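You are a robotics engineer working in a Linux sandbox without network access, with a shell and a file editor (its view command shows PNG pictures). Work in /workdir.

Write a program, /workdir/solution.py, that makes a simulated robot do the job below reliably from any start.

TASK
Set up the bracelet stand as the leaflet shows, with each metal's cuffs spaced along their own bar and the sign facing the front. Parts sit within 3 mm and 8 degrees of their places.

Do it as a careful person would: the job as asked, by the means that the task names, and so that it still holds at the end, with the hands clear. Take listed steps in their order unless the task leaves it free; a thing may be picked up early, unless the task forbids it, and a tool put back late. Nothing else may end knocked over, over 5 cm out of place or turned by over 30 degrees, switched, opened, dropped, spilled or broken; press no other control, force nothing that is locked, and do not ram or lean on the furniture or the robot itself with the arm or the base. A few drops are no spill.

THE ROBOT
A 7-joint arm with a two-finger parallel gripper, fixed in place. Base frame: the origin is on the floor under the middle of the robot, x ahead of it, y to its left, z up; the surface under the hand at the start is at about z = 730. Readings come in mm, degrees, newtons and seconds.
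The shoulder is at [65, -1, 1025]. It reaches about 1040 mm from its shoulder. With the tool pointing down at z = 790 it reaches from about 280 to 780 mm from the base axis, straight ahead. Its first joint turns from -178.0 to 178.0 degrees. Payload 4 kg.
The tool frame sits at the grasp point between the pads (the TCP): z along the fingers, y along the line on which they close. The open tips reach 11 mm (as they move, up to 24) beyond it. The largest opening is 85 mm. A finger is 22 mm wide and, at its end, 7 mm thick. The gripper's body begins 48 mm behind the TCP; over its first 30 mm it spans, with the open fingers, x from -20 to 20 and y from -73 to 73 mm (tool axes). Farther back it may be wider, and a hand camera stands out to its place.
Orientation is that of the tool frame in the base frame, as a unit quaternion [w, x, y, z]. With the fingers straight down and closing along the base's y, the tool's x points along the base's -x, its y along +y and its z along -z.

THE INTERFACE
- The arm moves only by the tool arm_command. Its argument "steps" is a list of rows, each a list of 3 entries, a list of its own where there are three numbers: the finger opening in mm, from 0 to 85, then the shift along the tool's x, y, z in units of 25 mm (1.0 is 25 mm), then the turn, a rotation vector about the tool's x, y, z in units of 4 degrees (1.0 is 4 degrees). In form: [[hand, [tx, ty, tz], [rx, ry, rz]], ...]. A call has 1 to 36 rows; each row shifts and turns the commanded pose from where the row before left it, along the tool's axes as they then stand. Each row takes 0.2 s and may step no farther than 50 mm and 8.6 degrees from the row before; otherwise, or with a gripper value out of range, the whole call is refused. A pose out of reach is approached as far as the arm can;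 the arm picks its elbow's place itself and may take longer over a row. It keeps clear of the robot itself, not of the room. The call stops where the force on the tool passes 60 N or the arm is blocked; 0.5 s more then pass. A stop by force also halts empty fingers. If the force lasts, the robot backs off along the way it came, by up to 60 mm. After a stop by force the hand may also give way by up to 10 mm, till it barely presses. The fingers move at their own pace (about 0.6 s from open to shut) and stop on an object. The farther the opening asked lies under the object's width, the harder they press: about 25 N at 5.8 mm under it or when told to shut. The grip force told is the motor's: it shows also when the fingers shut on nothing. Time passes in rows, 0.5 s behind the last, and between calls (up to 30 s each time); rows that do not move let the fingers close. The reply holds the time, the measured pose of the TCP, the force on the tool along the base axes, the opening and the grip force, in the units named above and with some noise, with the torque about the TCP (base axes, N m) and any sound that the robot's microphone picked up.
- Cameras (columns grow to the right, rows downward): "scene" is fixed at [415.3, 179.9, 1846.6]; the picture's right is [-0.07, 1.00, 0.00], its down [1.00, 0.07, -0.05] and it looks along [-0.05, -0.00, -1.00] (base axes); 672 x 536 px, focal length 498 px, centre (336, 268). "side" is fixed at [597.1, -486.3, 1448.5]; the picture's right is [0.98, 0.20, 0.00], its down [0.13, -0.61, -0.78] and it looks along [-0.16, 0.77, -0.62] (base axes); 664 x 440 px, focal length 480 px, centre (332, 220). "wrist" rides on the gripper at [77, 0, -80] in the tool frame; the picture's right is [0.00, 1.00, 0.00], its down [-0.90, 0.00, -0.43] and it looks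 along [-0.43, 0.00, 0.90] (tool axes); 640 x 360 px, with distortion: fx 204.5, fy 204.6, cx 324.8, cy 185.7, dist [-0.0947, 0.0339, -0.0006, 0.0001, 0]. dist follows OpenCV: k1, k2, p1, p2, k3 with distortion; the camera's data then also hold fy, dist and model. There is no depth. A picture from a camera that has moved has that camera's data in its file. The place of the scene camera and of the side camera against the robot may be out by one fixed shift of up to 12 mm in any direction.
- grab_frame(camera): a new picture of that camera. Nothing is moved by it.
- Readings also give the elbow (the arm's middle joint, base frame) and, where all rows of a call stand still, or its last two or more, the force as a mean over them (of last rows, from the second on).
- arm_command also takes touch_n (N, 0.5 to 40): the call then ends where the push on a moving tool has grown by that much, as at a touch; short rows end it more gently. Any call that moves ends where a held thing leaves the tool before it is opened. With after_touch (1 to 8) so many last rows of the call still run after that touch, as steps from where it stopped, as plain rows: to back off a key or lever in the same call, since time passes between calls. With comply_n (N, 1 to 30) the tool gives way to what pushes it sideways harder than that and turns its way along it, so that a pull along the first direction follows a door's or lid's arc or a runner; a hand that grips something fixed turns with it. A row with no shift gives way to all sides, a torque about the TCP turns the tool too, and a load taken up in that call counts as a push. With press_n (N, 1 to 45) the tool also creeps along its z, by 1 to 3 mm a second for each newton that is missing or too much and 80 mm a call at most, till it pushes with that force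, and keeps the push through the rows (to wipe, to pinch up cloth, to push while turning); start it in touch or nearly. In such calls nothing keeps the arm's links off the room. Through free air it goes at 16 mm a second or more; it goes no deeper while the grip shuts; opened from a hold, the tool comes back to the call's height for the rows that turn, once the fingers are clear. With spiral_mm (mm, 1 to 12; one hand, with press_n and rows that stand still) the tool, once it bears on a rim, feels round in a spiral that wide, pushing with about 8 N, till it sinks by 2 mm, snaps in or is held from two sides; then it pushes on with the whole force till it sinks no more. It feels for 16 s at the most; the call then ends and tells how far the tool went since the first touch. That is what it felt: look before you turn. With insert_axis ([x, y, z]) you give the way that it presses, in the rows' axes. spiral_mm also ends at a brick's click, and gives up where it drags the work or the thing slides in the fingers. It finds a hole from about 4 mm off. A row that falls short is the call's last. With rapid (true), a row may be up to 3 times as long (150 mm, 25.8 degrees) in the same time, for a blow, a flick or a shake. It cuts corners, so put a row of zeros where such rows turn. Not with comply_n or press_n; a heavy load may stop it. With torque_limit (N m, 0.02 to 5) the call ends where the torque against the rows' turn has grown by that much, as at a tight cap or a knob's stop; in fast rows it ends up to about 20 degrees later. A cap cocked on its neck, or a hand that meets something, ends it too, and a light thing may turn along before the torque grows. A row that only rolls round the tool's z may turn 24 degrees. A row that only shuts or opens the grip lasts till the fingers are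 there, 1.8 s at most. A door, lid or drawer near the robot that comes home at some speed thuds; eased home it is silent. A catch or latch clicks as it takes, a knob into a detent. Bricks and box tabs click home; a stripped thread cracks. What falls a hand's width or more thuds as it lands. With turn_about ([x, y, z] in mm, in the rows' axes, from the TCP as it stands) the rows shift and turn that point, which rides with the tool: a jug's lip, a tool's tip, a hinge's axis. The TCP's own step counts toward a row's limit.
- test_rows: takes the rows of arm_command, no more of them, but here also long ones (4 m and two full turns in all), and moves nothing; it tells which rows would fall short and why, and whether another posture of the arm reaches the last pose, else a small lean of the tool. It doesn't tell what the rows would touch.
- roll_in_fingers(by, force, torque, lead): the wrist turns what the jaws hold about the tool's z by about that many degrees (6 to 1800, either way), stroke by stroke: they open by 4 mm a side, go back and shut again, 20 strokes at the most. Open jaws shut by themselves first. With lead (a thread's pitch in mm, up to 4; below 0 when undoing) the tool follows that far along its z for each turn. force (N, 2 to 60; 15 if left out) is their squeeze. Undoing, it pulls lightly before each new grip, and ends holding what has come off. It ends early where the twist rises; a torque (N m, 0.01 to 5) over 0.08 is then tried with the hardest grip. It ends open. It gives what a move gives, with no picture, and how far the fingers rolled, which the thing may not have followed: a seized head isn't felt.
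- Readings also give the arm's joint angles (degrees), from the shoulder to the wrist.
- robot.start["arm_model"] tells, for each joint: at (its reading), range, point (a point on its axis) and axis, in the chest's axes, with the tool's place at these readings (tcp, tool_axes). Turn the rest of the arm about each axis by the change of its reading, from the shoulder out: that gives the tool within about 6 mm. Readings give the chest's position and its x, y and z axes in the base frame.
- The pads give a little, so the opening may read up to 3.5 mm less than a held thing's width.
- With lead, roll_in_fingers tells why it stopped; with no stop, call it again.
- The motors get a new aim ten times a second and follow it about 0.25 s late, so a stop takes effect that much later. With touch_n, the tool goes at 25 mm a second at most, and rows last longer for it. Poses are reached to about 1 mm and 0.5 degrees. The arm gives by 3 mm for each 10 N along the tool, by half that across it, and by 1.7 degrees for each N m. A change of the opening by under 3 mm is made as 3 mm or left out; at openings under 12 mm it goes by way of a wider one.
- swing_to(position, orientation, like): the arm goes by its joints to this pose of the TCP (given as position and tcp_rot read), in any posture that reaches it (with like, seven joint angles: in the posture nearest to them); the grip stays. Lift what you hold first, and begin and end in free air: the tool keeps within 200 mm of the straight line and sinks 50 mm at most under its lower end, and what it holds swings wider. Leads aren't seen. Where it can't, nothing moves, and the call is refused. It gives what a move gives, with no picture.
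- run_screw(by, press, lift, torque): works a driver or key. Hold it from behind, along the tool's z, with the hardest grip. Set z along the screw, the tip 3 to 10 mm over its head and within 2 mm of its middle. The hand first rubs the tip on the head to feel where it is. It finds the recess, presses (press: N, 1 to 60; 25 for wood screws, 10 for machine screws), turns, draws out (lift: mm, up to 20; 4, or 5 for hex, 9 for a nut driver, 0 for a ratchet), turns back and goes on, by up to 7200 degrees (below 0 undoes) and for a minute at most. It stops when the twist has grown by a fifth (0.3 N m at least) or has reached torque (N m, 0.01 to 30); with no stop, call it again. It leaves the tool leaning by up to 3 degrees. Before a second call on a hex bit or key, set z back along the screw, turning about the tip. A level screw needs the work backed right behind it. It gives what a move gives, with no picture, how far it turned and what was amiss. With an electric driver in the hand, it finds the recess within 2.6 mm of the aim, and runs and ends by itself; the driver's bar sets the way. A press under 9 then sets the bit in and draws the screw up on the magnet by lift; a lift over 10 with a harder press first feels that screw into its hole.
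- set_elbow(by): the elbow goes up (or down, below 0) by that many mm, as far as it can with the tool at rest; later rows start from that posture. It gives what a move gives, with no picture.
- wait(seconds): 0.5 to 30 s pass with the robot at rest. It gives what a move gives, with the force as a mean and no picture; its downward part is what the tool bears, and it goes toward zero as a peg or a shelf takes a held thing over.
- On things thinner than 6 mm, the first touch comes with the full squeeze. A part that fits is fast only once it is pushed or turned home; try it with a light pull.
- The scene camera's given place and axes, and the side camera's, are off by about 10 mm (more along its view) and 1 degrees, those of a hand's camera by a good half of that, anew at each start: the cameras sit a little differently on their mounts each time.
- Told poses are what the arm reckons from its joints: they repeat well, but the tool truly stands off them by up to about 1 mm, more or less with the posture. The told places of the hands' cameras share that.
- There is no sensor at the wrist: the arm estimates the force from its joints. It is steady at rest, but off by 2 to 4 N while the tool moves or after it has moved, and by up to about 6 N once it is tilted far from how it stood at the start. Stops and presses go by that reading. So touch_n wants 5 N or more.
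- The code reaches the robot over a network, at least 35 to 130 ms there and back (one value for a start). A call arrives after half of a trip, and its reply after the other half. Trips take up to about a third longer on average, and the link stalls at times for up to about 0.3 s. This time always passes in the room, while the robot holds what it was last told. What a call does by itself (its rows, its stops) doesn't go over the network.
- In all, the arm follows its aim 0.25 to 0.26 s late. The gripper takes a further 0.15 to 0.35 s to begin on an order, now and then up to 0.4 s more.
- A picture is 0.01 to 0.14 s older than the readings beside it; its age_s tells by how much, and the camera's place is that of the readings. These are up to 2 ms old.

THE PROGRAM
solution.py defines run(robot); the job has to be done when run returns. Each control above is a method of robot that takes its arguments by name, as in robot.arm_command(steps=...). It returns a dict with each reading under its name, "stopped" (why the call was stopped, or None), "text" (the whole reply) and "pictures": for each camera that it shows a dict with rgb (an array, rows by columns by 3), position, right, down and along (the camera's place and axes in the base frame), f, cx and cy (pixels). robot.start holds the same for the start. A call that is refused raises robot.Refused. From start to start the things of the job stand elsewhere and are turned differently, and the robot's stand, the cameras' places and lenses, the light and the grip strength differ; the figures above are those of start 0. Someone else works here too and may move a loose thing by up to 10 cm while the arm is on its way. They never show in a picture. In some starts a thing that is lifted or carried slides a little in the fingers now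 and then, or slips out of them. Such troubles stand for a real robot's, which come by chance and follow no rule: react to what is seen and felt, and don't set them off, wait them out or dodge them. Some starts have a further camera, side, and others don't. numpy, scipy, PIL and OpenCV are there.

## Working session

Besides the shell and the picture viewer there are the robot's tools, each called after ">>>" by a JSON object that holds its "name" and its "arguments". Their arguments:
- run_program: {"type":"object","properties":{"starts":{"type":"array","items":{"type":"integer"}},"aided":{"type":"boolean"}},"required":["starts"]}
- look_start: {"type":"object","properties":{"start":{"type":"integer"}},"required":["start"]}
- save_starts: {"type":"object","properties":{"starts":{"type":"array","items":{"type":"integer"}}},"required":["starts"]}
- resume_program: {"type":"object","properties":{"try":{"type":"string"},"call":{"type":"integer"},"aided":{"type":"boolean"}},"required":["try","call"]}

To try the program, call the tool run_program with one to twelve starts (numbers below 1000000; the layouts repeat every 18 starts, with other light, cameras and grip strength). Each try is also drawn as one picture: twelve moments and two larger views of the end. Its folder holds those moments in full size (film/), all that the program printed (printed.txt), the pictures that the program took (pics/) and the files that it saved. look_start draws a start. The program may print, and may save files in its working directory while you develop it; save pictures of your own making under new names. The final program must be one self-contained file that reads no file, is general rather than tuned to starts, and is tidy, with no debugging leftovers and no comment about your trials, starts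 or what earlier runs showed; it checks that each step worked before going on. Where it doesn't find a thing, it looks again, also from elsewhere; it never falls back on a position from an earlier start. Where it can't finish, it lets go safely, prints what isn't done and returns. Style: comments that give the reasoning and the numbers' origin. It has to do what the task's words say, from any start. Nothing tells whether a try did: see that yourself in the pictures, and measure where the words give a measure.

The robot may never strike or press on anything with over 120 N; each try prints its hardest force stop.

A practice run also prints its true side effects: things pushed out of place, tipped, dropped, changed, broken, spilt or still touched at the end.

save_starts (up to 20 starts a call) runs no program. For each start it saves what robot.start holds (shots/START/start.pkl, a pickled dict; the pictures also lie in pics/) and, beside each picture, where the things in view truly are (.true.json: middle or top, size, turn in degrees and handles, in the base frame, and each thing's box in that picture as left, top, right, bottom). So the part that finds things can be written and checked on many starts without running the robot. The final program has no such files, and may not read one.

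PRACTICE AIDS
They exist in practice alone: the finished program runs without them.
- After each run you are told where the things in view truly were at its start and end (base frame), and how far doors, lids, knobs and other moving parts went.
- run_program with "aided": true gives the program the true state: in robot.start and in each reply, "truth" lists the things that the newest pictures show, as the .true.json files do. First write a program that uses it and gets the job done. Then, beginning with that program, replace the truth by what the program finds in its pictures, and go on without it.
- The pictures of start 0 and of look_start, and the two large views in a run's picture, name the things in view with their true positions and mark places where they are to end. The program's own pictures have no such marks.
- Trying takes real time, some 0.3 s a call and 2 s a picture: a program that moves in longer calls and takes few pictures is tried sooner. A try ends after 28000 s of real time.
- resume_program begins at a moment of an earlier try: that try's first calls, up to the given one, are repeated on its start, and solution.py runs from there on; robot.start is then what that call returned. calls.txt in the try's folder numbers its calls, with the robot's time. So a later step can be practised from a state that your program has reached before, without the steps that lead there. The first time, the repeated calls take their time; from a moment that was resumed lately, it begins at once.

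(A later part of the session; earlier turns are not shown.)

>>> {"name": "run_program", "arguments": {"starts": [128,129,130,132,133,134,135,136]}}

```text
start 128: the program ran to its end; ended at 1267 s after 668 calls; force stops 0; side effects: none; picture: runs/039_start128/film.png
truly, at the start (base frame, mm): stepped side middle [182.0, 583.0, 811.0], turned -45.0 degrees; stepped side middle [216.0, 549.0, 811.0], turned -45.0 degrees; velvet bar middle [245.0, 506.0, 751.0], turned 45.0 degrees; velvet bar middle [284.0, 467.0, 751.0], turned 45.0 degrees; velvet bar middle [323.0, 428.0, 751.0], turned 45.0 degrees; copper cuff middle [657.0, 52.0, 776.0], turned -45.0 degrees; copper cuff middle [552.0, 15.0, 776.0], turned -45.0 degrees; copper cuff middle [762.0, 88.0, 776.0], turned -45.0 degrees; brass cuff middle [620.0, -53.0, 776.0], turned -45.0 degrees; brass cuff middle [623.0, 86.0, 776.0], turned -45.0 degrees; brass cuff middle [728.0, 122.0, 776.0], turned -45.0 degrees; aluminium cuff middle [694.0, 156.0, 776.0], turned -45.0 degrees; aluminium cuff middle [691.0, 18.0, 776.0], turned -45.0 degrees; aluminium cuff middle [586.0, -19.0, 776.0], turned -45.0 degrees; shop sign middle [159.0, 363.0, 760.0], turned -45.0 degrees; ring post middle [663.0, 230.0, 776.0], turned -20.0 degrees
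truly, at the end (base frame, mm): stepped side middle [328.0, 338.0, 816.0], turned -45.0 degrees; stepped side middle [470.0, 197.0, 816.0], turned -45.0 degrees; velvet bar middle [443.0, 311.0, 878.0], turned -45.0 degrees; velvet bar middle [399.0, 267.0, 848.0], turned -45.0 degrees; velvet bar middle [354.0, 224.0, 818.0], turned -45.0 degrees; copper cuff middle [356.0, 222.0, 805.0], turned -45.0 degrees; copper cuff middle [315.0, 262.0, 805.0], turned -45.0 degrees; copper cuff middle [394.0, 184.0, 805.0], turned -45.0 degrees; brass cuff middle [359.0, 306.0, 835.0], turned -45.0 degrees; brass cuff middle [399.0, 267.0, 835.0], turned -45.0 degrees; brass cuff middle [438.0, 228.0, 835.0], turned -45.0 degrees; aluminium cuff middle [482.0, 273.0, 865.0], turned -45.0 degrees; aluminium cuff middle [442.0, 311.0, 865.0], turned -45.0 degrees; aluminium cuff middle [403.0, 350.0, 865.0], turned -45.0 degrees; shop sign middle [325.0, 194.0, 765.0], turned -45.0 degrees; ring post middle [484.0, 125.0, 782.0], turned -135.0 degrees
Trouble: the brass ring slipped out of the fingers.
The stand is set up.

start 129: the program ran to its end; ended at 1200 s after 625 calls; force stops 0; side effects: none; picture: runs/039_start129/film.png
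truly, at the start (base frame, mm): stepped side middle [252.0, 654.0, 811.0], turned -45.0 degrees; stepped side middle [286.0, 620.0, 811.0], turned -45.0 degrees; velvet bar middle [316.0, 576.0, 751.0], turned 45.0 degrees; velvet bar middle [355.0, 537.0, 751.0], turned 45.0 degrees; velvet bar middle [394.0, 499.0, 751.0], turned 45.0 degrees; copper cuff middle [728.0, 122.0, 776.0], turned -45.0 degrees; copper cuff middle [623.0, 86.0, 776.0], turned -45.0 degrees; copper cuff middle [832.0, 159.0, 776.0], turned -45.0 degrees; brass cuff middle [691.0, 18.0, 776.0], turned -45.0 degrees; brass cuff middle [694.0, 156.0, 776.0], turned -45.0 degrees; brass cuff middle [798.0, 193.0, 776.0], turned -45.0 degrees; aluminium cuff middle [764.0, 227.0, 776.0], turned -45.0 degrees; aluminium cuff middle [762.0, 88.0, 776.0], turned -45.0 degrees; aluminium cuff middle [657.0, 52.0, 776.0], turned -45.0 degrees; shop sign middle [230.0, 433.0, 760.0], turned -45.0 degrees; ring post middle [593.0, 444.0, 776.0], turned 62.0 degrees
truly, at the end (base frame, mm): stepped side middle [399.0, 409.0, 816.0], turned -45.0 degrees; stepped side middle [541.0, 268.0, 816.0], turned -45.0 degrees; velvet bar middle [514.0, 381.0, 878.0], turned -45.0 degrees; velvet bar middle [470.0, 338.0, 848.0], turned -45.0 degrees; velvet bar middle [426.0, 294.0, 818.0], turned -45.0 degrees; copper cuff middle [426.0, 294.0, 805.0], turned -44.0 degrees; copper cuff middle [387.0, 333.0, 805.0], turned -45.0 degrees; copper cuff middle [464.0, 256.0, 805.0], turned -44.0 degrees; brass cuff middle [431.0, 377.0, 835.0], turned -45.0 degrees; brass cuff middle [470.0, 338.0, 835.0], turned -45.0 degrees; brass cuff middle [509.0, 299.0, 835.0], turned -45.0 degrees; aluminium cuff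 middle [552.0, 344.0, 865.0], turned -45.0 degrees; aluminium cuff middle [514.0, 381.0, 865.0], turned -46.0 degrees; aluminium cuff middle [475.0, 420.0, 865.0], turned -46.0 degrees; shop sign middle [396.0, 264.0, 765.0], turned -45.0 degrees; ring post middle [554.0, 196.0, 782.0], turned -134.0 degrees
The stand is set up.

start 130: the program ran to its end; ended at 1189 s after 642 calls; force stops 0; side effects: none; picture: runs/039_start130/film.png
truly, at the start (base frame, mm): stepped side middle [182.0, 654.0, 811.0], turned -45.0 degrees; stepped side middle [216.0, 620.0, 811.0], turned -45.0 degrees; velvet bar middle [245.0, 576.0, 751.0], turned 45.0 degrees; velvet bar middle [284.0, 537.0, 751.0], turned 45.0 degrees; velvet bar middle [323.0, 499.0, 751.0], turned 45.0 degrees; copper cuff middle [657.0, 122.0, 776.0], turned -45.0 degrees; copper cuff middle [552.0, 86.0, 776.0], turned -45.0 degrees; copper cuff middle [762.0, 159.0, 776.0], turned -45.0 degrees; brass cuff middle [620.0, 18.0, 776.0], turned -45.0 degrees; brass cuff middle [623.0, 156.0, 776.0], turned -45.0 degrees; brass cuff middle [728.0, 193.0, 776.0], turned -45.0 degrees; aluminium cuff middle [694.0, 227.0, 776.0], turned -45.0 degrees; aluminium cuff middle [691.0, 88.0, 776.0], turned -45.0 degrees; aluminium cuff middle [586.0, 52.0, 776.0], turned -45.0 degrees; shop sign middle [159.0, 433.0, 760.0], turned -45.0 degrees; ring post middle [416.0, 105.0, 767.0], turned -86.0 degrees
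truly, at the end (base frame, mm): stepped side middle [328.0, 409.0, 816.0], turned -45.0 degrees; stepped side middle [469.0, 267.0, 816.0], turned -45.0 degrees; velvet bar middle [443.0, 381.0, 878.0], turned -45.0 degrees; velvet bar middle [398.0, 338.0, 848.0], turned -45.0 degrees; velvet bar middle [355.0, 293.0, 818.0], turned -45.0 degrees; copper cuff middle [355.0, 294.0, 805.0], turned -45.0 degrees; copper cuff middle [317.0, 333.0, 805.0], turned -44.0 degrees; copper cuff middle [394.0, 255.0, 805.0], turned -45.0 degrees; brass cuff middle [360.0, 377.0, 835.0], turned -44.0 degrees; brass cuff middle [399.0, 338.0, 835.0], turned -45.0 degrees; brass cuff middle [438.0, 299.0, 835.0], turned -45.0 degrees; aluminium cuff middle [482.0, 342.0, 865.0], turned -45.0 degrees; aluminium cuff middle [442.0, 381.0, 865.0], turned -45.0 degrees; aluminium cuff middle [403.0, 420.0, 865.0], turned -45.0 degrees; shop sign middle [326.0, 264.0, 765.0], turned -45.0 degrees; ring post middle [484.0, 197.0, 782.0], turned 133.0 degrees
The stand is set up.

start 132: the program ran to its end; ended at 1187 s after 641 calls; force stops 0; side effects: none; picture: runs/039_start132/film.png
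truly, at the start (base frame, mm): stepped side middle [441.0, 284.0, 811.0], turned -90.0 degrees; stepped side middle [441.0, 236.0, 811.0], turned -90.0 degrees; velvet bar middle [431.0, 184.0, 751.0], turned 0.0 degrees; velvet bar middle [431.0, 129.0, 751.0], turned 0.0 degrees; velvet bar middle [431.0, 74.0, 751.0], turned 0.0 degrees; copper cuff middle [401.0, -428.0, 776.0], turned -90.0 degrees; copper cuff middle [301.0, -380.0, 776.0], turned -90.0 degrees; copper cuff middle [501.0, -476.0, 776.0], turned -90.0 degrees; brass cuff middle [301.0, -476.0, 776.0], turned -90.0 degrees; brass cuff middle [401.0, -380.0, 776.0], turned -90.0 degrees; brass cuff middle [501.0, -428.0, 776.0], turned -90.0 degrees; aluminium cuff middle [501.0, -380.0, 776.0], turned -90.0 degrees; aluminium cuff middle [401.0, -476.0, 776.0], turned -90.0 degrees; aluminium cuff middle [301.0, -428.0, 776.0], turned -90.0 degrees; shop sign middle [269.0, 144.0, 760.0], turned -90.0 degrees; ring post middle [532.0, -329.0, 776.0], turned 55.0 degrees
truly, at the end (base frame, mm): stepped side middle [371.0, 7.0, 816.0], turned -90.0 degrees; stepped side middle [371.0, -193.0, 816.0], turned -90.0 degrees; velvet bar middle [433.0, -93.0, 878.0], turned -90.0 degrees; velvet bar middle [371.0, -93.0, 848.0], turned -90.0 degrees; velvet bar middle [309.0, -94.0, 818.0], turned -90.0 degrees; copper cuff middle [309.0, -93.0, 805.0], turned -89.0 degrees; copper cuff middle [309.0, -39.0, 805.0], turned -89.0 degrees; copper cuff middle [309.0, -148.0, 805.0], turned -90.0 degrees; brass cuff middle [371.0, -38.0, 835.0], turned -89.0 degrees; brass cuff middle [371.0, -93.0, 835.0], turned -89.0 degrees; brass cuff middle [371.0, -148.0, 835.0], turned -90.0 degrees;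 aluminium cuff middle [432.0, -147.0, 865.0], turned -90.0 degrees; aluminium cuff middle [432.0, -94.0, 865.0], turned -90.0 degrees; aluminium cuff middle [432.0, -38.0, 865.0], turned -89.0 degrees; shop sign middle [267.0, -93.0, 765.0], turned -90.0 degrees; ring post middle [331.0, -253.0, 782.0], turned 0.0 degrees
The stand is set up.

start 133: the program ran to its end; ended at 1317 s after 677 calls; force stops 0; side effects: none; picture: runs/039_start133/film.png
truly, at the start (base frame, mm): stepped side middle [491.0, 334.0, 811.0], turned -90.0 degrees; stepped side middle [491.0, 286.0, 811.0], turned -90.0 degrees; velvet bar middle [481.0, 234.0, 751.0], turned 0.0 degrees; velvet bar middle [481.0, 179.0, 751.0], turned 0.0 degrees; velvet bar middle [481.0, 124.0, 751.0], turned 0.0 degrees; copper cuff middle [451.0, -378.0, 776.0], turned -90.0 degrees; copper cuff middle [351.0, -330.0, 776.0], turned -90.0 degrees; copper cuff middle [551.0, -426.0, 776.0], turned -90.0 degrees; brass cuff middle [351.0, -426.0, 776.0], turned -90.0 degrees; brass cuff middle [451.0, -330.0, 776.0], turned -90.0 degrees; brass cuff middle [551.0, -378.0, 776.0], turned -90.0 degrees; aluminium cuff middle [551.0, -330.0, 776.0], turned -90.0 degrees; aluminium cuff middle [451.0, -426.0, 776.0], turned -90.0 degrees; aluminium cuff middle [351.0, -378.0, 776.0], turned -90.0 degrees; shop sign middle [319.0, 194.0, 760.0], turned -90.0 degrees; ring post middle [643.0, 92.0, 767.0], turned -41.0 degrees
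truly, at the end (base frame, mm): stepped side middle [421.0, 57.0, 816.0], turned -90.0 degrees; stepped side middle [420.0, -143.0, 816.0], turned -90.0 degrees; velvet bar middle [482.0, -42.0, 878.0], turned -90.0 degrees; velvet bar middle [420.0, -43.0, 848.0], turned -90.0 degrees; velvet bar middle [359.0, -42.0, 818.0], turned -90.0 degrees; copper cuff middle [359.0, -42.0, 805.0], turned -89.0 degrees; copper cuff middle [359.0, 12.0, 805.0], turned -90.0 degrees; copper cuff middle [358.0, -97.0, 805.0], turned -89.0 degrees; brass cuff middle [421.0, 12.0, 835.0], turned -90.0 degrees; brass cuff middle [420.0, -43.0, 835.0], turned -90.0 degrees; brass cuff middle [419.0, -98.0, 835.0], turned -90.0 degrees; aluminium cuff middle [481.0, -99.0, 865.0], turned -90.0 degrees; aluminium cuff middle [482.0, -43.0, 865.0], turned -90.0 degrees; aluminium cuff middle [483.0, 11.0, 865.0], turned -90.0 degrees; shop sign middle [317.0, -43.0, 765.0], turned -90.0 degrees; ring post middle [381.0, -203.0, 782.0], turned 90.0 degrees
The stand is set up.

start 134: the program ran to its end; ended at 1398 s after 742 calls; force stops 0; side effects: none; picture: runs/039_start134/film.png
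truly, at the start (base frame, mm): stepped side middle [252.0, 513.0, 811.0], turned -45.0 degrees; stepped side middle [286.0, 479.0, 811.0], turned -45.0 degrees; velvet bar middle [316.0, 435.0, 751.0], turned 45.0 degrees; velvet bar middle [355.0, 396.0, 751.0], turned 45.0 degrees; velvet bar middle [394.0, 357.0, 751.0], turned 45.0 degrees; copper cuff middle [728.0, -19.0, 776.0], turned -45.0 degrees; copper cuff middle [623.0, -56.0, 776.0], turned -45.0 degrees; copper cuff middle [832.0, 18.0, 776.0], turned -45.0 degrees; brass cuff middle [691.0, -124.0, 776.0], turned -45.0 degrees; brass cuff middle [694.0, 15.0, 776.0], turned -45.0 degrees; brass cuff middle [798.0, 52.0, 776.0], turned -45.0 degrees; aluminium cuff middle [764.0, 86.0, 776.0], turned -45.0 degrees; aluminium cuff middle [762.0, -53.0, 776.0], turned -45.0 degrees; aluminium cuff middle [657.0, -90.0, 776.0], turned -45.0 degrees; shop sign middle [230.0, 292.0, 760.0], turned -45.0 degrees; ring post middle [631.0, 3.0, 776.0], turned 48.0 degrees
truly, at the end (base frame, mm): stepped side middle [399.0, 267.0, 816.0], turned -45.0 degrees; stepped side middle [540.0, 125.0, 816.0], turned -45.0 degrees; velvet bar middle [513.0, 240.0, 878.0], turned -45.0 degrees; velvet bar middle [469.0, 196.0, 848.0], turned -45.0 degrees; velvet bar middle [425.0, 153.0, 818.0], turned -45.0 degrees; copper cuff middle [425.0, 153.0, 805.0], turned -45.0 degrees; copper cuff middle [387.0, 192.0, 805.0], turned -45.0 degrees; copper cuff middle [465.0, 113.0, 805.0], turned -45.0 degrees; brass cuff middle [429.0, 235.0, 835.0], turned -45.0 degrees; brass cuff middle [469.0, 197.0, 835.0], turned -44.0 degrees; brass cuff middle [507.0, 157.0, 835.0], turned -45.0 degrees; aluminium cuff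 middle [552.0, 201.0, 865.0], turned -45.0 degrees; aluminium cuff middle [513.0, 239.0, 865.0], turned -45.0 degrees; aluminium cuff middle [474.0, 278.0, 865.0], turned -45.0 degrees; shop sign middle [396.0, 123.0, 765.0], turned -45.0 degrees; ring post middle [554.0, 55.0, 782.0], turned 134.0 degrees
The stand is set up.

start 135: the program ran to its end; ended at 1417 s after 712 calls; force stops 0; side effects: none; picture: runs/039_start135/film.png
truly, at the start (base frame, mm): stepped side middle [217.0, 619.0, 811.0], turned -45.0 degrees; stepped side middle [251.0, 585.0, 811.0], turned -45.0 degrees; velvet bar middle [281.0, 541.0, 751.0], turned 45.0 degrees; velvet bar middle [320.0, 502.0, 751.0], turned 45.0 degrees; velvet bar middle [359.0, 463.0, 751.0], turned 45.0 degrees; copper cuff middle [692.0, 87.0, 776.0], turned -45.0 degrees; copper cuff middle [588.0, 50.0, 776.0], turned -45.0 degrees; copper cuff middle [797.0, 124.0, 776.0], turned -45.0 degrees; brass cuff middle [655.0, -18.0, 776.0], turned -45.0 degrees; brass cuff middle [658.0, 121.0, 776.0], turned -45.0 degrees; brass cuff middle [763.0, 158.0, 776.0], turned -45.0 degrees; aluminium cuff middle [729.0, 192.0, 776.0], turned -45.0 degrees; aluminium cuff middle [726.0, 53.0, 776.0], turned -45.0 degrees; aluminium cuff middle [622.0, 16.0, 776.0], turned -45.0 degrees; shop sign middle [194.0, 398.0, 760.0], turned -45.0 degrees; ring post middle [510.0, 560.0, 767.0], turned 20.0 degrees
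truly, at the end (base frame, mm): stepped side middle [364.0, 374.0, 816.0], turned -45.0 degrees; stepped side middle [505.0, 232.0, 816.0], turned -45.0 degrees; velvet bar middle [478.0, 347.0, 878.0], turned -45.0 degrees; velvet bar middle [435.0, 302.0, 848.0], turned -45.0 degrees; velvet bar middle [391.0, 259.0, 818.0], turned -45.0 degrees; copper cuff middle [390.0, 259.0, 805.0], turned -44.0 degrees; copper cuff middle [351.0, 299.0, 805.0], turned -45.0 degrees; copper cuff middle [430.0, 220.0, 805.0], turned -45.0 degrees; brass cuff middle [396.0, 341.0, 835.0], turned -45.0 degrees; brass cuff middle [435.0, 302.0, 835.0], turned -45.0 degrees; brass cuff middle [474.0, 263.0, 835.0], turned -45.0 degrees; aluminium cuff middle [517.0, 308.0, 865.0], turned -45.0 degrees; aluminium cuff middle [478.0, 346.0, 865.0], turned -45.0 degrees; aluminium cuff middle [439.0, 386.0, 865.0], turned -44.0 degrees; shop sign middle [361.0, 229.0, 765.0], turned -45.0 degrees; ring post middle [520.0, 161.0, 782.0], turned 135.0 degrees
Trouble: the post is not where it was.
Trouble: the sign slipped out of the fingers.
The stand is set up.

start 136: the program ran to its end; ended at 1286 s after 663 calls; force stops 0; side effects: none; picture: runs/039_start136/film.png
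truly, at the start (base frame, mm): stepped side middle [491.0, 284.0, 811.0], turned -90.0 degrees; stepped side middle [491.0, 236.0, 811.0], turned -90.0 degrees; velvet bar middle [481.0, 184.0, 751.0], turned 0.0 degrees; velvet bar middle [481.0, 129.0, 751.0], turned 0.0 degrees; velvet bar middle [481.0, 74.0, 751.0], turned 0.0 degrees; copper cuff middle [451.0, -428.0, 776.0], turned -90.0 degrees; copper cuff middle [351.0, -380.0, 776.0], turned -90.0 degrees; copper cuff middle [551.0, -476.0, 776.0], turned -90.0 degrees; brass cuff middle [351.0, -476.0, 776.0], turned -90.0 degrees; brass cuff middle [451.0, -380.0, 776.0], turned -90.0 degrees; brass cuff middle [551.0, -428.0, 776.0], turned -90.0 degrees; aluminium cuff middle [551.0, -380.0, 776.0], turned -90.0 degrees; aluminium cuff middle [451.0, -476.0, 776.0], turned -90.0 degrees; aluminium cuff middle [351.0, -428.0, 776.0], turned -90.0 degrees; shop sign middle [319.0, 144.0, 760.0], turned -90.0 degrees; ring post middle [629.0, -291.0, 767.0], turned -18.0 degrees
truly, at the end (base frame, mm): stepped side middle [421.0, 7.0, 816.0], turned -90.0 degrees; stepped side middle [421.0, -193.0, 816.0], turned -90.0 degrees; velvet bar middle [483.0, -92.0, 878.0], turned -90.0 degrees; velvet bar middle [421.0, -93.0, 848.0], turned -90.0 degrees; velvet bar middle [359.0, -94.0, 818.0], turned -90.0 degrees; copper cuff middle [359.0, -93.0, 805.0], turned -90.0 degrees; copper cuff middle [359.0, -38.0, 805.0], turned -89.0 degrees; copper cuff middle [359.0, -148.0, 805.0], turned -90.0 degrees; brass cuff middle [421.0, -38.0, 835.0], turned -89.0 degrees; brass cuff middle [421.0, -93.0, 835.0], turned -90.0 degrees; brass cuff middle [421.0, -147.0, 835.0], turned -89.0 degrees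; aluminium cuff middle [483.0, -148.0, 865.0], turned -90.0 degrees; aluminium cuff middle [483.0, -92.0, 865.0], turned -89.0 degrees; aluminium cuff middle [483.0, -39.0, 865.0], turned -90.0 degrees; shop sign middle [317.0, -93.0, 765.0], turned -90.0 degrees; ring post middle [381.0, -253.0, 782.0], turned 0.0 degrees
Trouble: the bar is not where it was.
The stand is set up.
```

```bash
cd /workdir; for d in runs/039_*; do echo -n "$d: "; grep -a "gauge\|plan nudge" $d/log.txt | awk '/nudge/{printf "N "; next}{printf "%s(%s,%s) ", $(NF-2), $NF, $(NF-5)}'; echo; grep -a "inspect .* ring" $d/log.txt | cut -c1-100; done
```

```text
runs/039_start128: 0(17,0.57) 0(23,0.66) 3(29,0.6) -2(17,0.68) -2(16,0.62) 0(16,0.72) -2(18,0.72) 0(21,0.72) 0(11,0.79) 0(10,0.55) 0(25,0.63) 3(30,0.59) 
[605]   inspect brass ring [-0.01 -0.22  0.64  0.02 -0.09  0.  ] 0.63 54 0.63 []
[623]   inspect silver ring [ 0.01 -0.05  0.24 -0.   -0.02  0.  ] 0.71 52 0.71 []
runs/039_start129: 0(22,0.68) -1(32,0.64) 1(26,0.63) 0(18,0.68) 1(23,0.65) 2(27,0.77) 0(16,0.76) 1(24,0.68) 2(22,0.85) 
[560]   inspect brass ring [-0.07 -0.08  0.29  0.06  0.01  0.  ] 0.4 58 0.4 []
[579]   inspect silver ring [ 0.12  0.18 -0.39  0.    0.   -0.  ] 0.59 54 0.59 []
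runs/039_start130: -1(21,0.61) 0(30,0.66) -18(19,0.55) N -1(21,0.61) -1(25,0.7) -2(27,0.73) 1(25,0.71) 0(26,0.78) -1(26,0.7) -1(30,0.75) 
[580]   inspect brass ring [-0.1   0.04  0.04 -0.07 -0.01  0.  ] 0.58 52 0.58 []
[596]   inspect silver ring [-0.17 -0.03  0.03 -0.13 -0.07 -0.  ] 0.69 51 0.69 []
runs/039_start132: -3(19,0.61) -3(25,0.61) -4(18,0.52) -1(26,0.71) 1(32,0.75) 1(33,0.74) -1(31,0.77) 0(32,0.76) 0(31,0.78) 
[575]   inspect brass ring [-0.15 -0.15  0.65  0.13 -0.14 -0.  ] 0.51 53 0.51 []
[592]   inspect silver ring [-0.16  0.23 -0.51 -0.19 -0.06  0.  ] 0.54 54 0.54 []
runs/039_start133: 1(23,0.61) -3(29,0.55) -4(15,0.6) -6(22,0.68) N 3(17,0.7) -4(26,0.66) -12(25,0.68) N -4(22,0.7) -11(7,0.72) -12(26,0.68) N -1(21,0.77) 0(24,0.77) -2(18,0.8) 
[613]   inspect brass ring [ 0.08 -0.18  0.48  0.07 -0.03  0.  ] 0.57 54 0.57 []
[630]   inspect silver ring [-0.19 -0.06  0.75 -0.03 -0.07  0.  ] 0.78 54 0.78 []
runs/039_start134: -4(19,0.61) -7(31,0.64) N -3(27,0.65) -2(15,0.58) -4(31,0.66) -12(32,0.65) N 0(28,0.71) -12(31,0.61) N -3(28,0.59) -5(30,0.69) N -5(31,0.72) N 2(25,0.72) -1(29,0.76) -5(26,0.74) N 0(27,0.75) 
[682]   inspect brass ring [-0.07 -0.13  0.38  0.02 -0.24 -0.  ] 0.47 57 0.47 []
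[702]   inspect silver ring [-0.19 -0.11 -0.1   0.11 -0.   -0.  ] 0.95 43 0.95 []
runs/039_start135: -1(16,0.59) -1(29,0.63) -1(24,0.56) -1(19,0.62) 1(25,0.64) 1(28,0.71) 1(25,0.71) 0(27,0.77) 1(23,0.8) 0(27,0.81) 
[605]   inspect brass ring [-0.    0.22 -0.5  -0.29 -0.03 -0.  ] 0.6 35 0.6 []
[623]   inspect silver ring [ 0.12 -0.5   0.38  0.04  0.1  -0.  ] 0.73 41 0.73 []
runs/039_start136: 1(27,0.67) -2(38,0.63) 0(23,0.65) 5(25,0.68) N 2(18,0.73) 0(34,0.77) 0(24,0.82) 0(23,0.72) 1(25,0.81) 0(28,0.88) 
[597]   inspect brass ring [ 0.3  -0.   -0.44 -0.15  0.05 -0.  ] 0.74 38 0.74 []
[615]   inspect silver ring [ 0.09 -0.09  0.36 -0.07  0.02 -0.  ] 0.68 53 0.68 []
```

View /workdir/runs/039_start135/film.png

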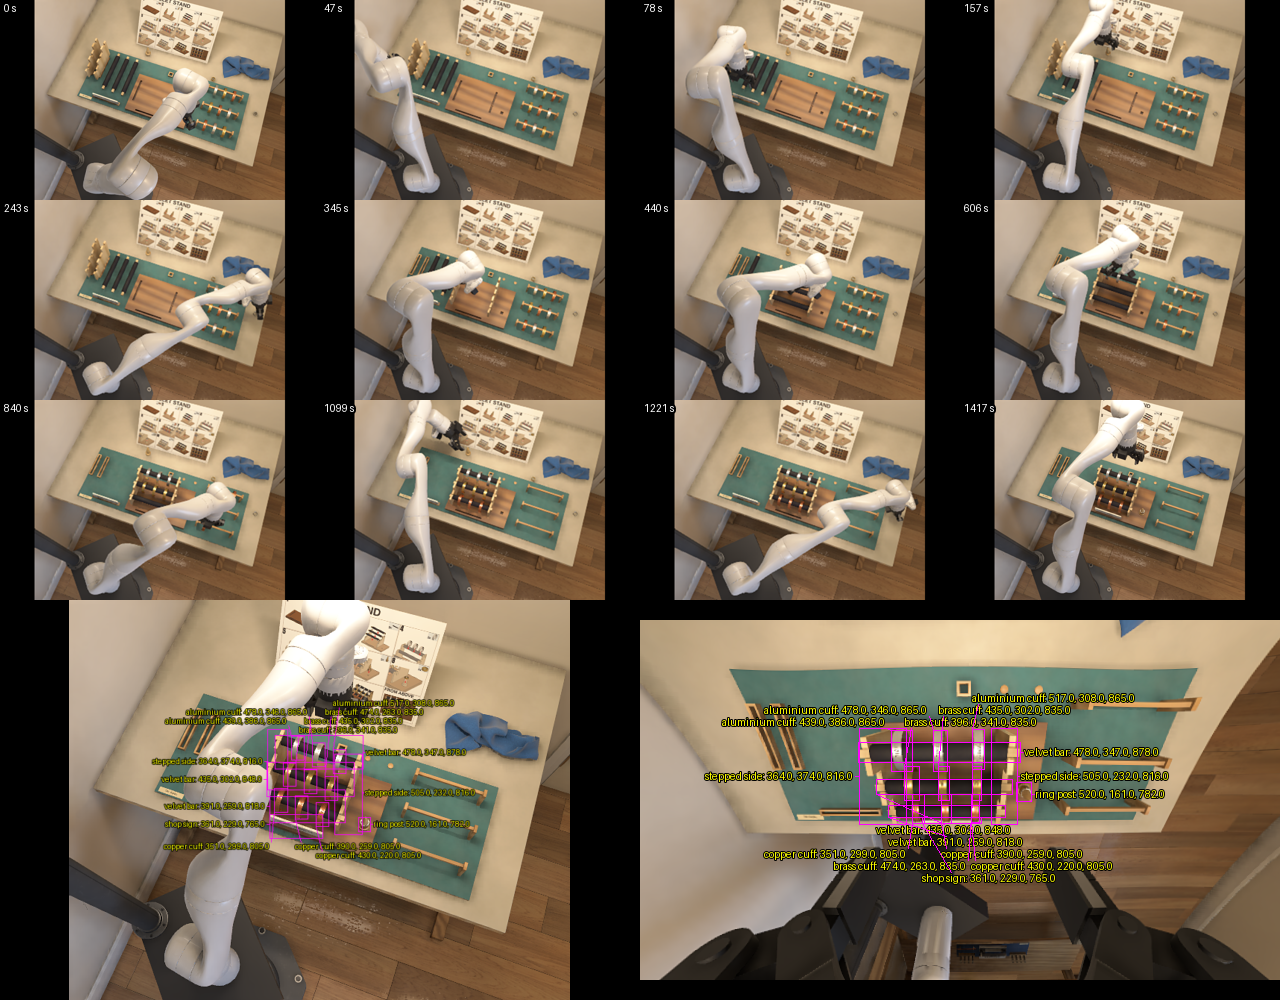

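```bash
cd /workdir && cat src/a_geometry.py
```

```text
"""Sets up the bracelet stand in the order of its leaflet.

Everything is planned in the stand's frame: the origin lies on top of the base board, midway
between its two long slots; u runs to the right (to the cuff racks), v to the back (to the
leaflet), z up. Lengths are in mm, angles in degrees, poses are 4 x 4 matrices.

The sizes of the kit were measured by triangulation in hand-camera pictures; the places of the
parts on the finished stand are read off the leaflet. Where the kit lies, how the hand camera sits
on its mount and where each part is are found anew, by fitting these shapes to edges in pictures.
"""
import collections
import functools
import itertools

import cv2
import numpy as np
from scipy.spatial.transform import Rotation


class Trouble(Exception):
    """A step did not go as it should; the text says what was seen or felt."""


class Stuck(Exception):
    """The job cannot go on."""


# ---------------------------------------------------------------- poses

X, Y, Z = np.eye(3)


def pose(position=(0, 0, 0), rotation=np.eye(3)):
    T = np.eye(4)
    T[:3, :3], T[:3, 3] = rotation, position
    return T


def shift(x, y, z):
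    return pose((x, y, z))


def up(height):
    return shift(0, 0, height)


def turn(axis, degrees):
    return pose(rotation=cv2.Rodrigues(np.radians(degrees) * np.asarray(axis, float))[0])


def inverse(T):
    return pose(-T[:3, :3].T @ T[:3, 3], T[:3, :3].T)


def apply(T, points):
    return np.asarray(points, float) @ T[:3, :3].T + T[:3, 3]


def from_twist(twist):
    """The pose for three shifts and a rotation vector in degrees."""
    return shift(*twist[:3]) @ turn(twist[3:], 1)


def to_twist(T):
    return np.r_[T[:3, 3], np.degrees(Rotation.from_matrix(T[:3, :3]).as_rotvec())]


def apart(A, B):
    """Distance and angle between two poses."""
    twist = to_twist(inverse(A) @ B)
    return np.linalg.norm(twist[:3]), np.linalg.norm(twist[3:])


def between(A, B, share):
    return A @ from_twist(share * to_twist(inverse(A) @ B))


def along_path(path, spacing):
    """Poses all along a path, at most about spacing mm apart."""
    return [between(a, b, share) for a, b in zip(path, path[1:])
            for share in np.linspace(0, 1, 2 + int(apart(a, b)[0] / spacing))[1:]]


def rest_of(path, T):
    """The poses of a path that are still ahead of T, which lies on it."""
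    detours = [apart(a, T)[0] + apart(T, b)[0] - apart(a, b)[0] for a, b in zip(path, path[1:])]
    return path[np.argmin(detours) + 1:]


def unit(vectors):
    return vectors / (np.linalg.norm(vectors, axis=-1, keepdims=True) + 1e-9)


def heading(degrees, elevation=0):
    a, e = np.radians([degrees, elevation])
    return np.array([np.cos(a) * np.cos(e), np.sin(a) * np.cos(e), np.sin(e)])


def lean_of(direction):
    """The angle between a unit vector and the vertical."""
    return np.degrees(np.arccos(np.clip(direction[2], -1, 1)))


def levelled(T, axis):
    """The two turns about that axis of T that make its y level."""
    level = np.cross(T[2, :3], axis)
    angle = np.degrees(np.arctan2(np.cross(Y, level) @ axis, level[1]))
    return [turn(axis, angle), turn(axis, angle + 180)]


def hand_down(yaw, tilt=0, roll=0):
    """Fingers down with the camera's side towards yaw; tilt swings the tips to that side."""
    return turn(Z, yaw) @ turn(X, 180) @ turn(Y, tilt) @ turn(X, roll)


# ---------------------------------------------------------------- shapes

class Solid:
    """A box, or a cylinder about its z; serves to tell what is hidden and what is in the way."""

    def __init__(self, T, half, is_round=False):
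        self.T, self.half, self.is_round = T, np.asarray(half, float), is_round
        self.radius = np.linalg.norm(self.half)
        extent = np.abs(T[:3, :3]) @ self.half
        self.bounds = np.array([T[:3, 3] - extent, T[:3, 3] + extent])

    def moved(self, T):
        return Solid(T @ self.T, self.half, self.is_round)

    def local(self, points):
        return (points - self.T[:3, 3]) @ self.T[:3, :3]

    def distance(self, points):
        p = np.abs(self.local(points))
        if self.is_round:
            out = np.c_[np.hypot(p[:, 0], p[:, 1]), p[:, 2]] - self.half[1:]
        else:
            out = p - self.half
        return np.linalg.norm(np.maximum(out, 0), axis=1) + np.minimum(out.max(axis=1), 0)

    def hides(self, points, eye, grow):
        """Which of the points this solid, grown by so many mm, hides from the eye."""
        half = np.maximum(self.half + grow, 0.2)
        p = self.local(points)
        ray = self.local(eye) - p + 1e-9
        a, b = (-half - p) / ray, (half - p) / ray
        enter, leave = np.minimum(a, b).max(axis=1), np.maximum(a, b).min(axis=1)
        if self.is_round:
            square = (ray[:, :2] ** 2).sum(axis=1)
            middle = -(p[:, :2] * ray[:, :2]).sum(axis=1) / square
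            spread = middle ** 2 - ((p[:, :2] ** 2).sum(axis=1) - half[0] ** 2) / square
            spread = np.sqrt(np.maximum(spread, 0))
            enter, leave = np.maximum(enter, middle - spread), np.minimum(leave, middle + spread)
        return (enter < leave) & (leave > 0) & (enter < 1)

    def skin(self, spacing):
        """Points all over the surface."""
        counts = np.ceil(2 * self.half / spacing).astype(int) + 1 + self.is_round
        grid = np.stack(np.meshgrid(*[np.linspace(-1, 1, n) for n in counts]), -1).reshape(-1, 3)
        grid = grid[np.abs(grid).max(axis=1) > 0.999]
        if self.is_round:
            grid[:, :2] = unit(grid[:, :2]) * np.abs(grid[:, :2]).max(axis=1, keepdims=True)
        return apply(self.T, grid * self.half)


def box(centre, size):
    return Solid(pose(centre), np.divide(size, 2))


def cylinder(centre, radius, length, along_x=False):
    return Solid(pose(centre) @ turn(Y, 90 * along_x), (radius, radius, length / 2), True)


def link(a, b, thickness, width):
    """A box between two points (y, z), so wide along x."""
    dy, dz = np.subtract(b, a)
    T = shift(0, *np.add(a, b) / 2) @ turn(X, np.degrees(np.arctan2(dz, dy)))
    return Solid(T, (width / 2, np.hypot(dy, dz) / 2, thickness / 2))


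def edge(a, b, normal_1, normal_2, crease, polarity=0, spacing=2.5):
    """Rows of: point, direction, the two faces' normals, whether it shows as a crease, polarity."""
    a, b = np.asarray(a, float), np.asarray(b, float)
    length = np.linalg.norm(b - a)
    count = max(1, int(length / spacing))
    points = a + np.outer((np.arange(count) + 0.5) / count, b - a)
    rest = np.r_[(b - a) / length, normal_1, normal_2, crease, polarity]
    return np.c_[points, np.tile(rest, (count, 1))]


def prism_edges(outline, width, creases=True, spacing=2.5):
    """Edges of an anticlockwise outline in (y, z) that is drawn out along x."""
    corners = np.c_[np.zeros(len(outline)), outline]
    following = np.roll(corners, -1, axis=0)
    normals = unit(np.cross(following - corners, X))
    half, rows = X * width / 2, []
    for a, b, normal, before in zip(corners, following, normals, np.roll(normals, 1, axis=0)):
        rows += [edge(a + s * half, b + s * half, normal, s * X, creases, 0, spacing)
                 for s in (-1, 1)]
        rows.append(edge(a - half, a + half, normal, before, creases and normal @ before < 0.8,
                         0, spacing))
    return np.vstack(rows)


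def moved_edges(T, rows):
    turned = [rows[:, k:k + 3] @ T[:3, :3].T for k in (3, 6, 9)]
    return np.hstack([apply(T, rows[:, :3]), *turned, rows[:, 12:]])


def box_edges(centre, size, spacing=2.5):
    outline = np.array([(-1, -1), (1, -1), (1, 1), (-1, 1)]) * np.divide(size[1:], 2)
    return moved_edges(pose(centre), prism_edges(outline, size[0], spacing=spacing))


def lathe_edges(profile, spacing=2.5, facets=28):
    """Edges of a profile of (radius, z), given anticlockwise, that is spun about z."""
    corners = np.array([(r, 0, z) for r, z in profile], float)
    normals = unit(np.cross(Y, np.diff(corners, axis=0)))
    back, on = (turn(Z, s * 180 / facets)[:3, :3] for s in (-1, 1))
    rows = []
    for k, normal in enumerate(normals):
        if abs(normal[0]) > 0.1:
            rows.append(edge(corners[k], corners[k + 1], back @ normal, on @ normal, False, 0,
                             spacing))
        if k and corners[k, 0] > 0:
            rows.append(edge(corners[k] - Y / 2, corners[k] + Y / 2, normal, normals[k - 1],
                             normal @ normals[k - 1] < 0.5))
    rows = np.vstack(rows)
    return np.vstack([moved_edges(turn(Z, 360 * k / facets), rows) for k in range(facets)])


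def flat_edges(centre, size, polarity, spacing):
    """A level rectangle that is redder (+1) or less red (-1) inside than around it."""
    c = [np.add(centre, (a * size[0] / 2, b * size[1] / 2, 0))
         for a, b in ((-1, -1), (1, -1), (1, 1), (-1, 1))]
    return np.vstack([edge(c[k - 1], c[k], Z, Z, True, polarity, spacing) for k in range(4)])


class Shape:
    def __init__(self, edges, solids, twins=(np.eye(4),)):
        """twins are the turns that leave the shape as it looks."""
        self.edges, self.solids, self.twins = np.vstack(edges), solids, twins
        self.skin = np.vstack([s.skin(max(6, s.radius / 12)) for s in solids])
        self.middle = (self.skin.min(axis=0) + self.skin.max(axis=0)) / 2
        self.radius = np.linalg.norm(self.skin - self.middle, axis=1).max()

    def outline(self, eye):
        """The edge rows that face the eye as outlines or as clear creases."""
        rows = self.edges
        ray = unit(eye - rows[:, :3])
        a, b = (ray * rows[:, 6:9]).sum(axis=1), (ray * rows[:, 9:12]).sum(axis=1)
        shown = (a * b < 0) | ((rows[:, 12] > 0) & (np.minimum(a, b) > 0.25))
        end_on = np.abs((ray * rows[:, 3:6]).sum(axis=1)) > 0.96
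        return rows[shown & ~end_on]
```

```bash
cd /workdir && sed -n 20,200p src/b_kit.py; sed -n 224,300p src/c_vision.py; cat build.py
```

```text
RACK_V, RACK_U, RAIL_TOP = (-70, 30, 130), (246, 424), 44
RACK_PLACES = (287, 335, 383)
SIDE_HOLDERS = ((-329, 70), (-377, 70))
BAR_PLACES = ((-167, 60), (-222, 60), (-277, 60))
SIGN_HOLDER, HOLDER_TOP = (-237, -102), -8
HALF_TURN = (np.eye(4), turn(Z, 180))


def side_shape():
    outline = [(-85, 0), (-60, 0), (-60, -TAB_DEPTH), (60, -TAB_DEPTH), (60, 0), (85, 0)]
    solids = [box((0, 0, -TAB_DEPTH / 2), (9, 120, TAB_DEPTH))]
    for (v, floor), (front, back) in zip(NOTCHES[::-1], ((31, 85), (-31, 31), (-85, -31))):
        top = floor + 15
        outline += [(back, top), (v + 9, top), (v + 6.5, top - 2.5), (v + 6.5, floor),
                    (v - 6.5, floor), (v - 6.5, top - 2.5), (v - 9, top), (front, top)]
        solids += [link((front, floor / 2), (back, floor / 2), floor, 9),
                   link((front, floor + 7.5), (v - 8, floor + 7.5), 15, 9),
                   link((v + 8, floor + 7.5), (back, floor + 7.5), 15, 9)]
    return Shape([prism_edges(outline, 9)], solids)


def bar_shape():
    velvet = lathe_edges([(0, -94), (BAR_RADIUS, -94), (BAR_RADIUS, 94), (0, 94)], 5)
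    ends = [((s * 103, 0, 0), (18, BAR_END, BAR_END)) for s in (-1, 1)]
    return Shape([moved_edges(turn(Y, 90), velvet)] + [box_edges(*end, 2) for end in ends],
                 [cylinder((0, 0, 0), BAR_RADIUS, 188, True)] + [box(*end) for end in ends],
                 [half @ turn(X, roll) for half in HALF_TURN for roll in (0, 90, 180, 270)])


def cuff_shape():
    def arc(radius, count):
        angles = np.radians(np.linspace(-90 + CUFF_GAP / 2, 270 - CUFF_GAP / 2, count))
        return radius * np.c_[np.cos(angles), np.sin(angles)]

    outline = np.vstack([arc(CUFF_RADIUS, 45), arc(CUFF_RADIUS - CUFF_WALL, 45)[::-1]])
    middle = arc(CUFF_RADIUS - CUFF_WALL / 2, 15)
    solids = [link(a, b, 1.2, CUFF_WIDTH) for a, b in zip(middle, middle[1:])]
    return Shape([prism_edges(outline, CUFF_WIDTH, creases=False)], solids, HALF_TURN)


def post_shape():
    profile = [(0, 0), (14.6, 0), (14.6, FLANGE_TOP), (8.3, FLANGE_TOP), (8.3, 40), (2, 62), (0, 62)]
    return Shape([lathe_edges(profile), PEG.edges],
                 [*PEG.solids, cylinder((0, 0, 5), 14.6, 10), cylinder((0, 0, 25), 8.3, 30),
                  cylinder((0, 0, 45), 5.4, 10), cylinder((0, 0, 56), 2, 12)],
                 [turn(Z, angle) for angle in (0, 90, 180, 270)])


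def ring_shape():
    low, high = -RING_HEIGHT / 2, RING_HEIGHT / 2
    edges = lathe_edges([(9, low), (11, low), (11, high), (9, high), (9, low), (11, low)])
    corners = [10 * heading(angle)[:2] for angle in range(0, 361, 45)]
    walls = [link(a, b, 1.2, RING_HEIGHT).moved(turn(Y, 90)) for a, b in zip(corners, corners[1:])]
    return Shape([edges], walls, (np.eye(4), turn(X, 180)))


def fixture_shape():
    """What is fixed: mat, board, racks and holders."""
    edges = [flat_edges(*MAT, -1, 10), flat_edges(*BOARD, 1, 5),
             flat_edges((0, SIGN_V, 0), SIGN_SLOT_SIZE, -1, 3),
             flat_edges((*HOLE, 0), HOLE_SIZE, -1, 2)]
    edges += [flat_edges((s * SLOT_U, 0, 0), SLOT_SIZE, -1, 3) for s in (-1, 1)]
    solids = [box(np.subtract(top, (0, 0, depth / 2)), (*size, depth))
              for (top, size), depth in ((MAT, 9), (BOARD, 18))]
    for v in RACK_V:
        solids += [box((u, v, 15), (8, 20, 66)) for u in RACK_U]
        solids.append(box((335, v, RAIL_TOP - 4), (170, 8, 8)))
        edges += [flat_edges((u, v, 48), (8, 20), 1, 3) for u in RACK_U]
        edges.append(flat_edges((335, v, RAIL_TOP), (170, 8), 1, 5))
    solids += [box((*place, -13), (21, 133, 10)) for place in SIDE_HOLDERS]
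    solids += [box((*SIGN_HOLDER, -13), (153, 18, 10)), box((35, 152, -12), (26, 26, 12))]
    solids += [cylinder((u, 152, -16), 7.4, 4) for u in (110, 175)]
    solids.append(box((-350, -119.5, MAT_Z - 0.5), (70, 15, 1)))     # the mat's label
    edges.append(flat_edges((35, 152, -6), (25.6, 25.6), 1, 3))
    return Shape(edges, solids)


def box_shape(centre, size, spacing, twins=HALF_TURN):
    return Shape([box_edges(centre, size, spacing)], [box(centre, size)], twins)


PEG = box_shape((0, 0, -PEG_DEPTH / 2), (13.8, 13.8, PEG_DEPTH), 1.2)
SIDE, BAR, CUFF, POST, RING = side_shape(), bar_shape(), cuff_shape(), post_shape(), ring_shape()
SIGN = box_shape((0, 0, 21), (140, 6, 42), 2.5)
FIXTURES = fixture_shape()

# The leaflet is an A3 card that leans back by 30 degrees on a prop; its origin is mid its foot.
LEAFLET = Shape([moved_edges(turn(X, 60), flat_edges((0, 148, 0), (420, 297), 0, 10))],
                [box((0, 148, -3), (420, 297, 6)).moved(turn(X, 60)), box((0, 95, 15), (420, 150, 30)),
                 box((0, 2, 2), (420, 12, 4))])

# Only to be kept clear of: the table, the wall at its left end, the bulk of the cloth.
SURROUNDINGS = [box(TABLE[0] - 20 * Z, (*TABLE[1], 40)), box((-570, 200, 300), (40, 900, 700)),
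                box((430, 330, TABLE_Z + 12), (190, 90, 24))]


def over(area, u, v, margin=0):
    (middle_u, middle_v, _), (length, width) = area
    return (abs(u - middle_u) < length / 2 + margin) & (abs(v - middle_v) < width / 2 + margin)


def ground(u, v, margin=0):
    return np.where(over(BOARD, u, v, margin), 0, np.where(over(MAT, u, v, margin), MAT_Z, TABLE_Z))


# ---------------------------------------------------------------- the hand

def tip_reach(opening):
    """How far the tips stand beyond the TCP: they swing on links of 57 mm."""
    return np.sqrt(57.15 ** 2 - (opening / 2 - 5) ** 2) - 33


@functools.lru_cache(maxsize=None)
def hand_solids(opening):
    """Fingers and palm in the tool frame, as measured in side views of the hand."""
    pad, tip = opening / 2, tip_reach(opening)
    solids = [box((0, 0, -80), (42, 84, 40)), box((0, 0, -54), (30, 44, 12))]
    for s in (-1, 1):
        inner, outer = (s * (pad + 8), tip - 44), (s * (pad + 25.5), tip - 51)
        crank = (s * 60, -65 - 24 * (opening / 85) ** 1.2)
        solids += [box((0, s * (pad + 3.75), tip - 18.75), (22, 7.5, 37.5)),
                   box((0, s * (pad + 10.5), tip - 23), (15, 7, 35)),
                   link(inner, outer, 12, 28), link(outer, crank, 13, 32),
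                   link((s * 13, -77), inner, 12, 39), cylinder((0, *inner), 6, 30, True),
                   cylinder((0, *outer), 6.3, 29, True), cylinder((0, *crank), 7, 32, True)]
    return solids


# Behind the palm: wrist, hand camera on its stalk, and two housings, all with some mm to spare.
WRIST = [cylinder((0, 0, -165), 42, 130), cylinder((0, 0, -295), 55, 130),
         box((83, 0, -98), (46, 40, 44)), box((52, 0, -120), (36, 24, 30)),
         box((58, 0, -158), (50, 104, 42)), box((-45, 0, -104), (32, 36, 42))]


@functools.lru_cache(maxsize=None)
def hand_skin(opening, spacing):
    return np.vstack([s.skin(spacing) for s in hand_solids(opening)]
                     + [s.skin(max(spacing, 12)) for s in WRIST])


def within(columns, bounds, margin=0):
    """Which of the points, given as columns, lie between the bounds."""
    return ((columns > bounds[0, :, None] - margin) & (columns < bounds[1, :, None] + margin)).all(axis=0)


def depth_in(points, solids):
    """How deep each point lies in any of the solids."""
    depths, columns = np.zeros(len(points)), points.T.copy()
    for solid in solids:
        near = within(columns, solid.bounds)
        if near.any():
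            depths[near] = np.maximum(depths[near], -solid.distance(points[near]))
    return depths


def clearance(points, solids, enough=20):
    """The least distance between the points and the solids, up to enough."""
    columns, bounds = points.T.copy(), np.reshape([solid.bounds for solid in solids], (-1, 2, 3))
    gaps = np.maximum(bounds[:, 0] - columns.max(axis=1), columns.min(axis=1) - bounds[:, 1]).max(axis=1)
    least = enough
    for k in np.argsort(gaps):
        if gaps[k] > max(least, 0):
            break
        near = within(columns, bounds[k], max(least, 0))
        if near.any():
            least = min(least, solids[k].distance(points[near]).min())
    return least
def scan(shape, turns, views, solids, low, high, spacing, keep, fineness=1):
    """The poses, with the shape's middle between low and high, that the leftover edges vote for.

    The edges of all views are gathered in a grid over the table, once for each of 32 directions.
    They meet in the same cells only where they truly are, so sliding the turned shape through the
    grid finds it at any height. Cells deep in the solids vote against it.
    """
    directions = np.array([heading(137.5 * k, np.degrees(np.arcsin((k + 0.5) / 32))) for k in range(32)])
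    turned = []
    for R in turns:                                  # 120 of the edge points that show from above
        rows = np.vstack([shape.outline(300 * heading(a, 62) @ R[:3, :3]) for a in range(0, 360, 72)])
        rows = rows[np.linspace(0, len(rows) - 1, 120).astype(int)]
        turned.append(moved_edges(R @ pose(-shape.middle), rows))
    cells = np.round([edges[:, :3] / spacing for edges in turned]).astype(int)
    first = cells.min(axis=(0, 1))
    size = np.ceil(np.subtract(high, low) / spacing).astype(int) + 1
    whole = size + cells.max(axis=(0, 1)) - first
    blurs = [0.25 * spacing * view.picture["f"] / np.linalg.norm(view.eye - np.clip(view.eye, low, high))
             for view in views]                      # in pixels, so that no edge falls between cells
    fields = [cv2.GaussianBlur(view.field, (0, 0), blur) for view, blur in zip(views, blurs)]
    grid = np.full((len(directions), *whole[::-1]), -50, np.int16)
    for layer in range(whole[2]):
        points = low + spacing * (first + np.indices((1, *whole[1::-1])).reshape(3, -1).T[:, ::-1] + layer * Z)
        if points[0, 2] > TABLE_Z - spacing:
            forms, counts = np.zeros((len(points), 6)), np.ones((len(points), 1))
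            for view, field in zip(views, fields):
                shown, form = view.evidence(points, field)
                forms[shown] += form
                counts[shown] += 1
            votes = 100 * products(directions, directions) @ (forms / counts).T
            votes[:, depth_in(points, solids) > 4.5] = -50
            grid[:, layer] = votes.reshape(-1, *whole[1::-1])
    size = size[::-1]
    best, which = np.full(size, -30000, np.int16), np.zeros(size, int)
    for k, (edges, corners) in enumerate(zip(turned, (cells - first)[..., ::-1])):
        votes = np.zeros(size, np.int16)
        for direction, corner in zip(np.abs(edges[:, 3:6] @ directions.T).argmax(axis=1), corners):
            votes += grid[(direction, *map(slice, corner, corner + size))]
        which[votes > best] = k
        best = np.maximum(best, votes)
    chosen, around = [], int(max(10, shape.radius / 8) / spacing / fineness)
    for _ in range(keep):
        cell = np.unravel_index(best.argmax(), size)
        chosen.append(pose(low + spacing * np.array(cell[::-1])) @ turns[which[cell]] @ pose(-shape.middle))
        best[tuple(slice(max(c - around, 0), c + around + 1) for c in cell)] = -30000
    return chosen


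def find_mat(pictures):
    """The stand's frame to some mm, from the green mat as seen in the pictures, or None."""
    size = 4.0                                       # mm a pixel of the plan view
    x, y = np.meshgrid(*[np.arange(-1200, 1200, size)] * 2)
    plan = np.dstack([x, y, np.full_like(x, TABLE_HEIGHT + MAT_Z - TABLE_Z)])
    green = np.zeros(x.shape, np.float32)
    for picture in pictures:
        view = View(picture, told_pose(picture))
        pixels, inside = view.project(plan)
        r, g, b = np.moveaxis(sample(view.image, pixels) + 4, 2, 0)
        green += inside & (g > 1.14 * r) & (b > 0.72 * g) & (b < 1.3 * g)
    green = np.minimum(green, 1)
    a, b = np.meshgrid(*[np.arange(-135, 136) * size] * 2)

    def best_at(yaw):
        c, s = heading(yaw)[:2]
        u, v = a * c + b * s, b * c - a * s
        bare = over(MAT, u, v) & ~over(BOARD, u, v)
        pattern = np.where(bare, 1, -1.0 * over(MAT, u, v, 25)).astype(np.float32) / np.float32(bare.sum())
        _, score, _, (column, row) = cv2.minMaxLoc(cv2.matchTemplate(green, pattern, cv2.TM_CCORR))
        return score, yaw, x[row + 135, column + 135], y[row + 135, column + 135]

    rough = max(best_at(yaw) for yaw in range(0, 360, 4))[1]
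    score, yaw, x0, y0 = max(best_at(rough + d) for d in np.arange(-3, 3.1, 0.5))
    # Parts and the arm cover some of the mat, so well under all of it shows green.
    return shift(x0, y0, TABLE_HEIGHT - TABLE_Z) @ turn(Z, yaw) if score > 0.3 else None


import glob,sys,re
s='\n\n'.join(open(f).read().rstrip('\n')+'\n' for f in sorted(glob.glob('/workdir/src/[a-y]_*.py')))
open('/workdir/core.py','w').write(s+'\ndef log(*a): print(*a)\n')
if len(sys.argv)>1 and sys.argv[1]=='final': open('/workdir/solution.py','w').write(''.join(l for l in s.splitlines(True) if '# DBG' not in l))
elif len(sys.argv)>1: open('/workdir/solution.py','w').write(s+'\n\n'+'\n'.join(open(f).read() for f in sys.argv[1:]))
```

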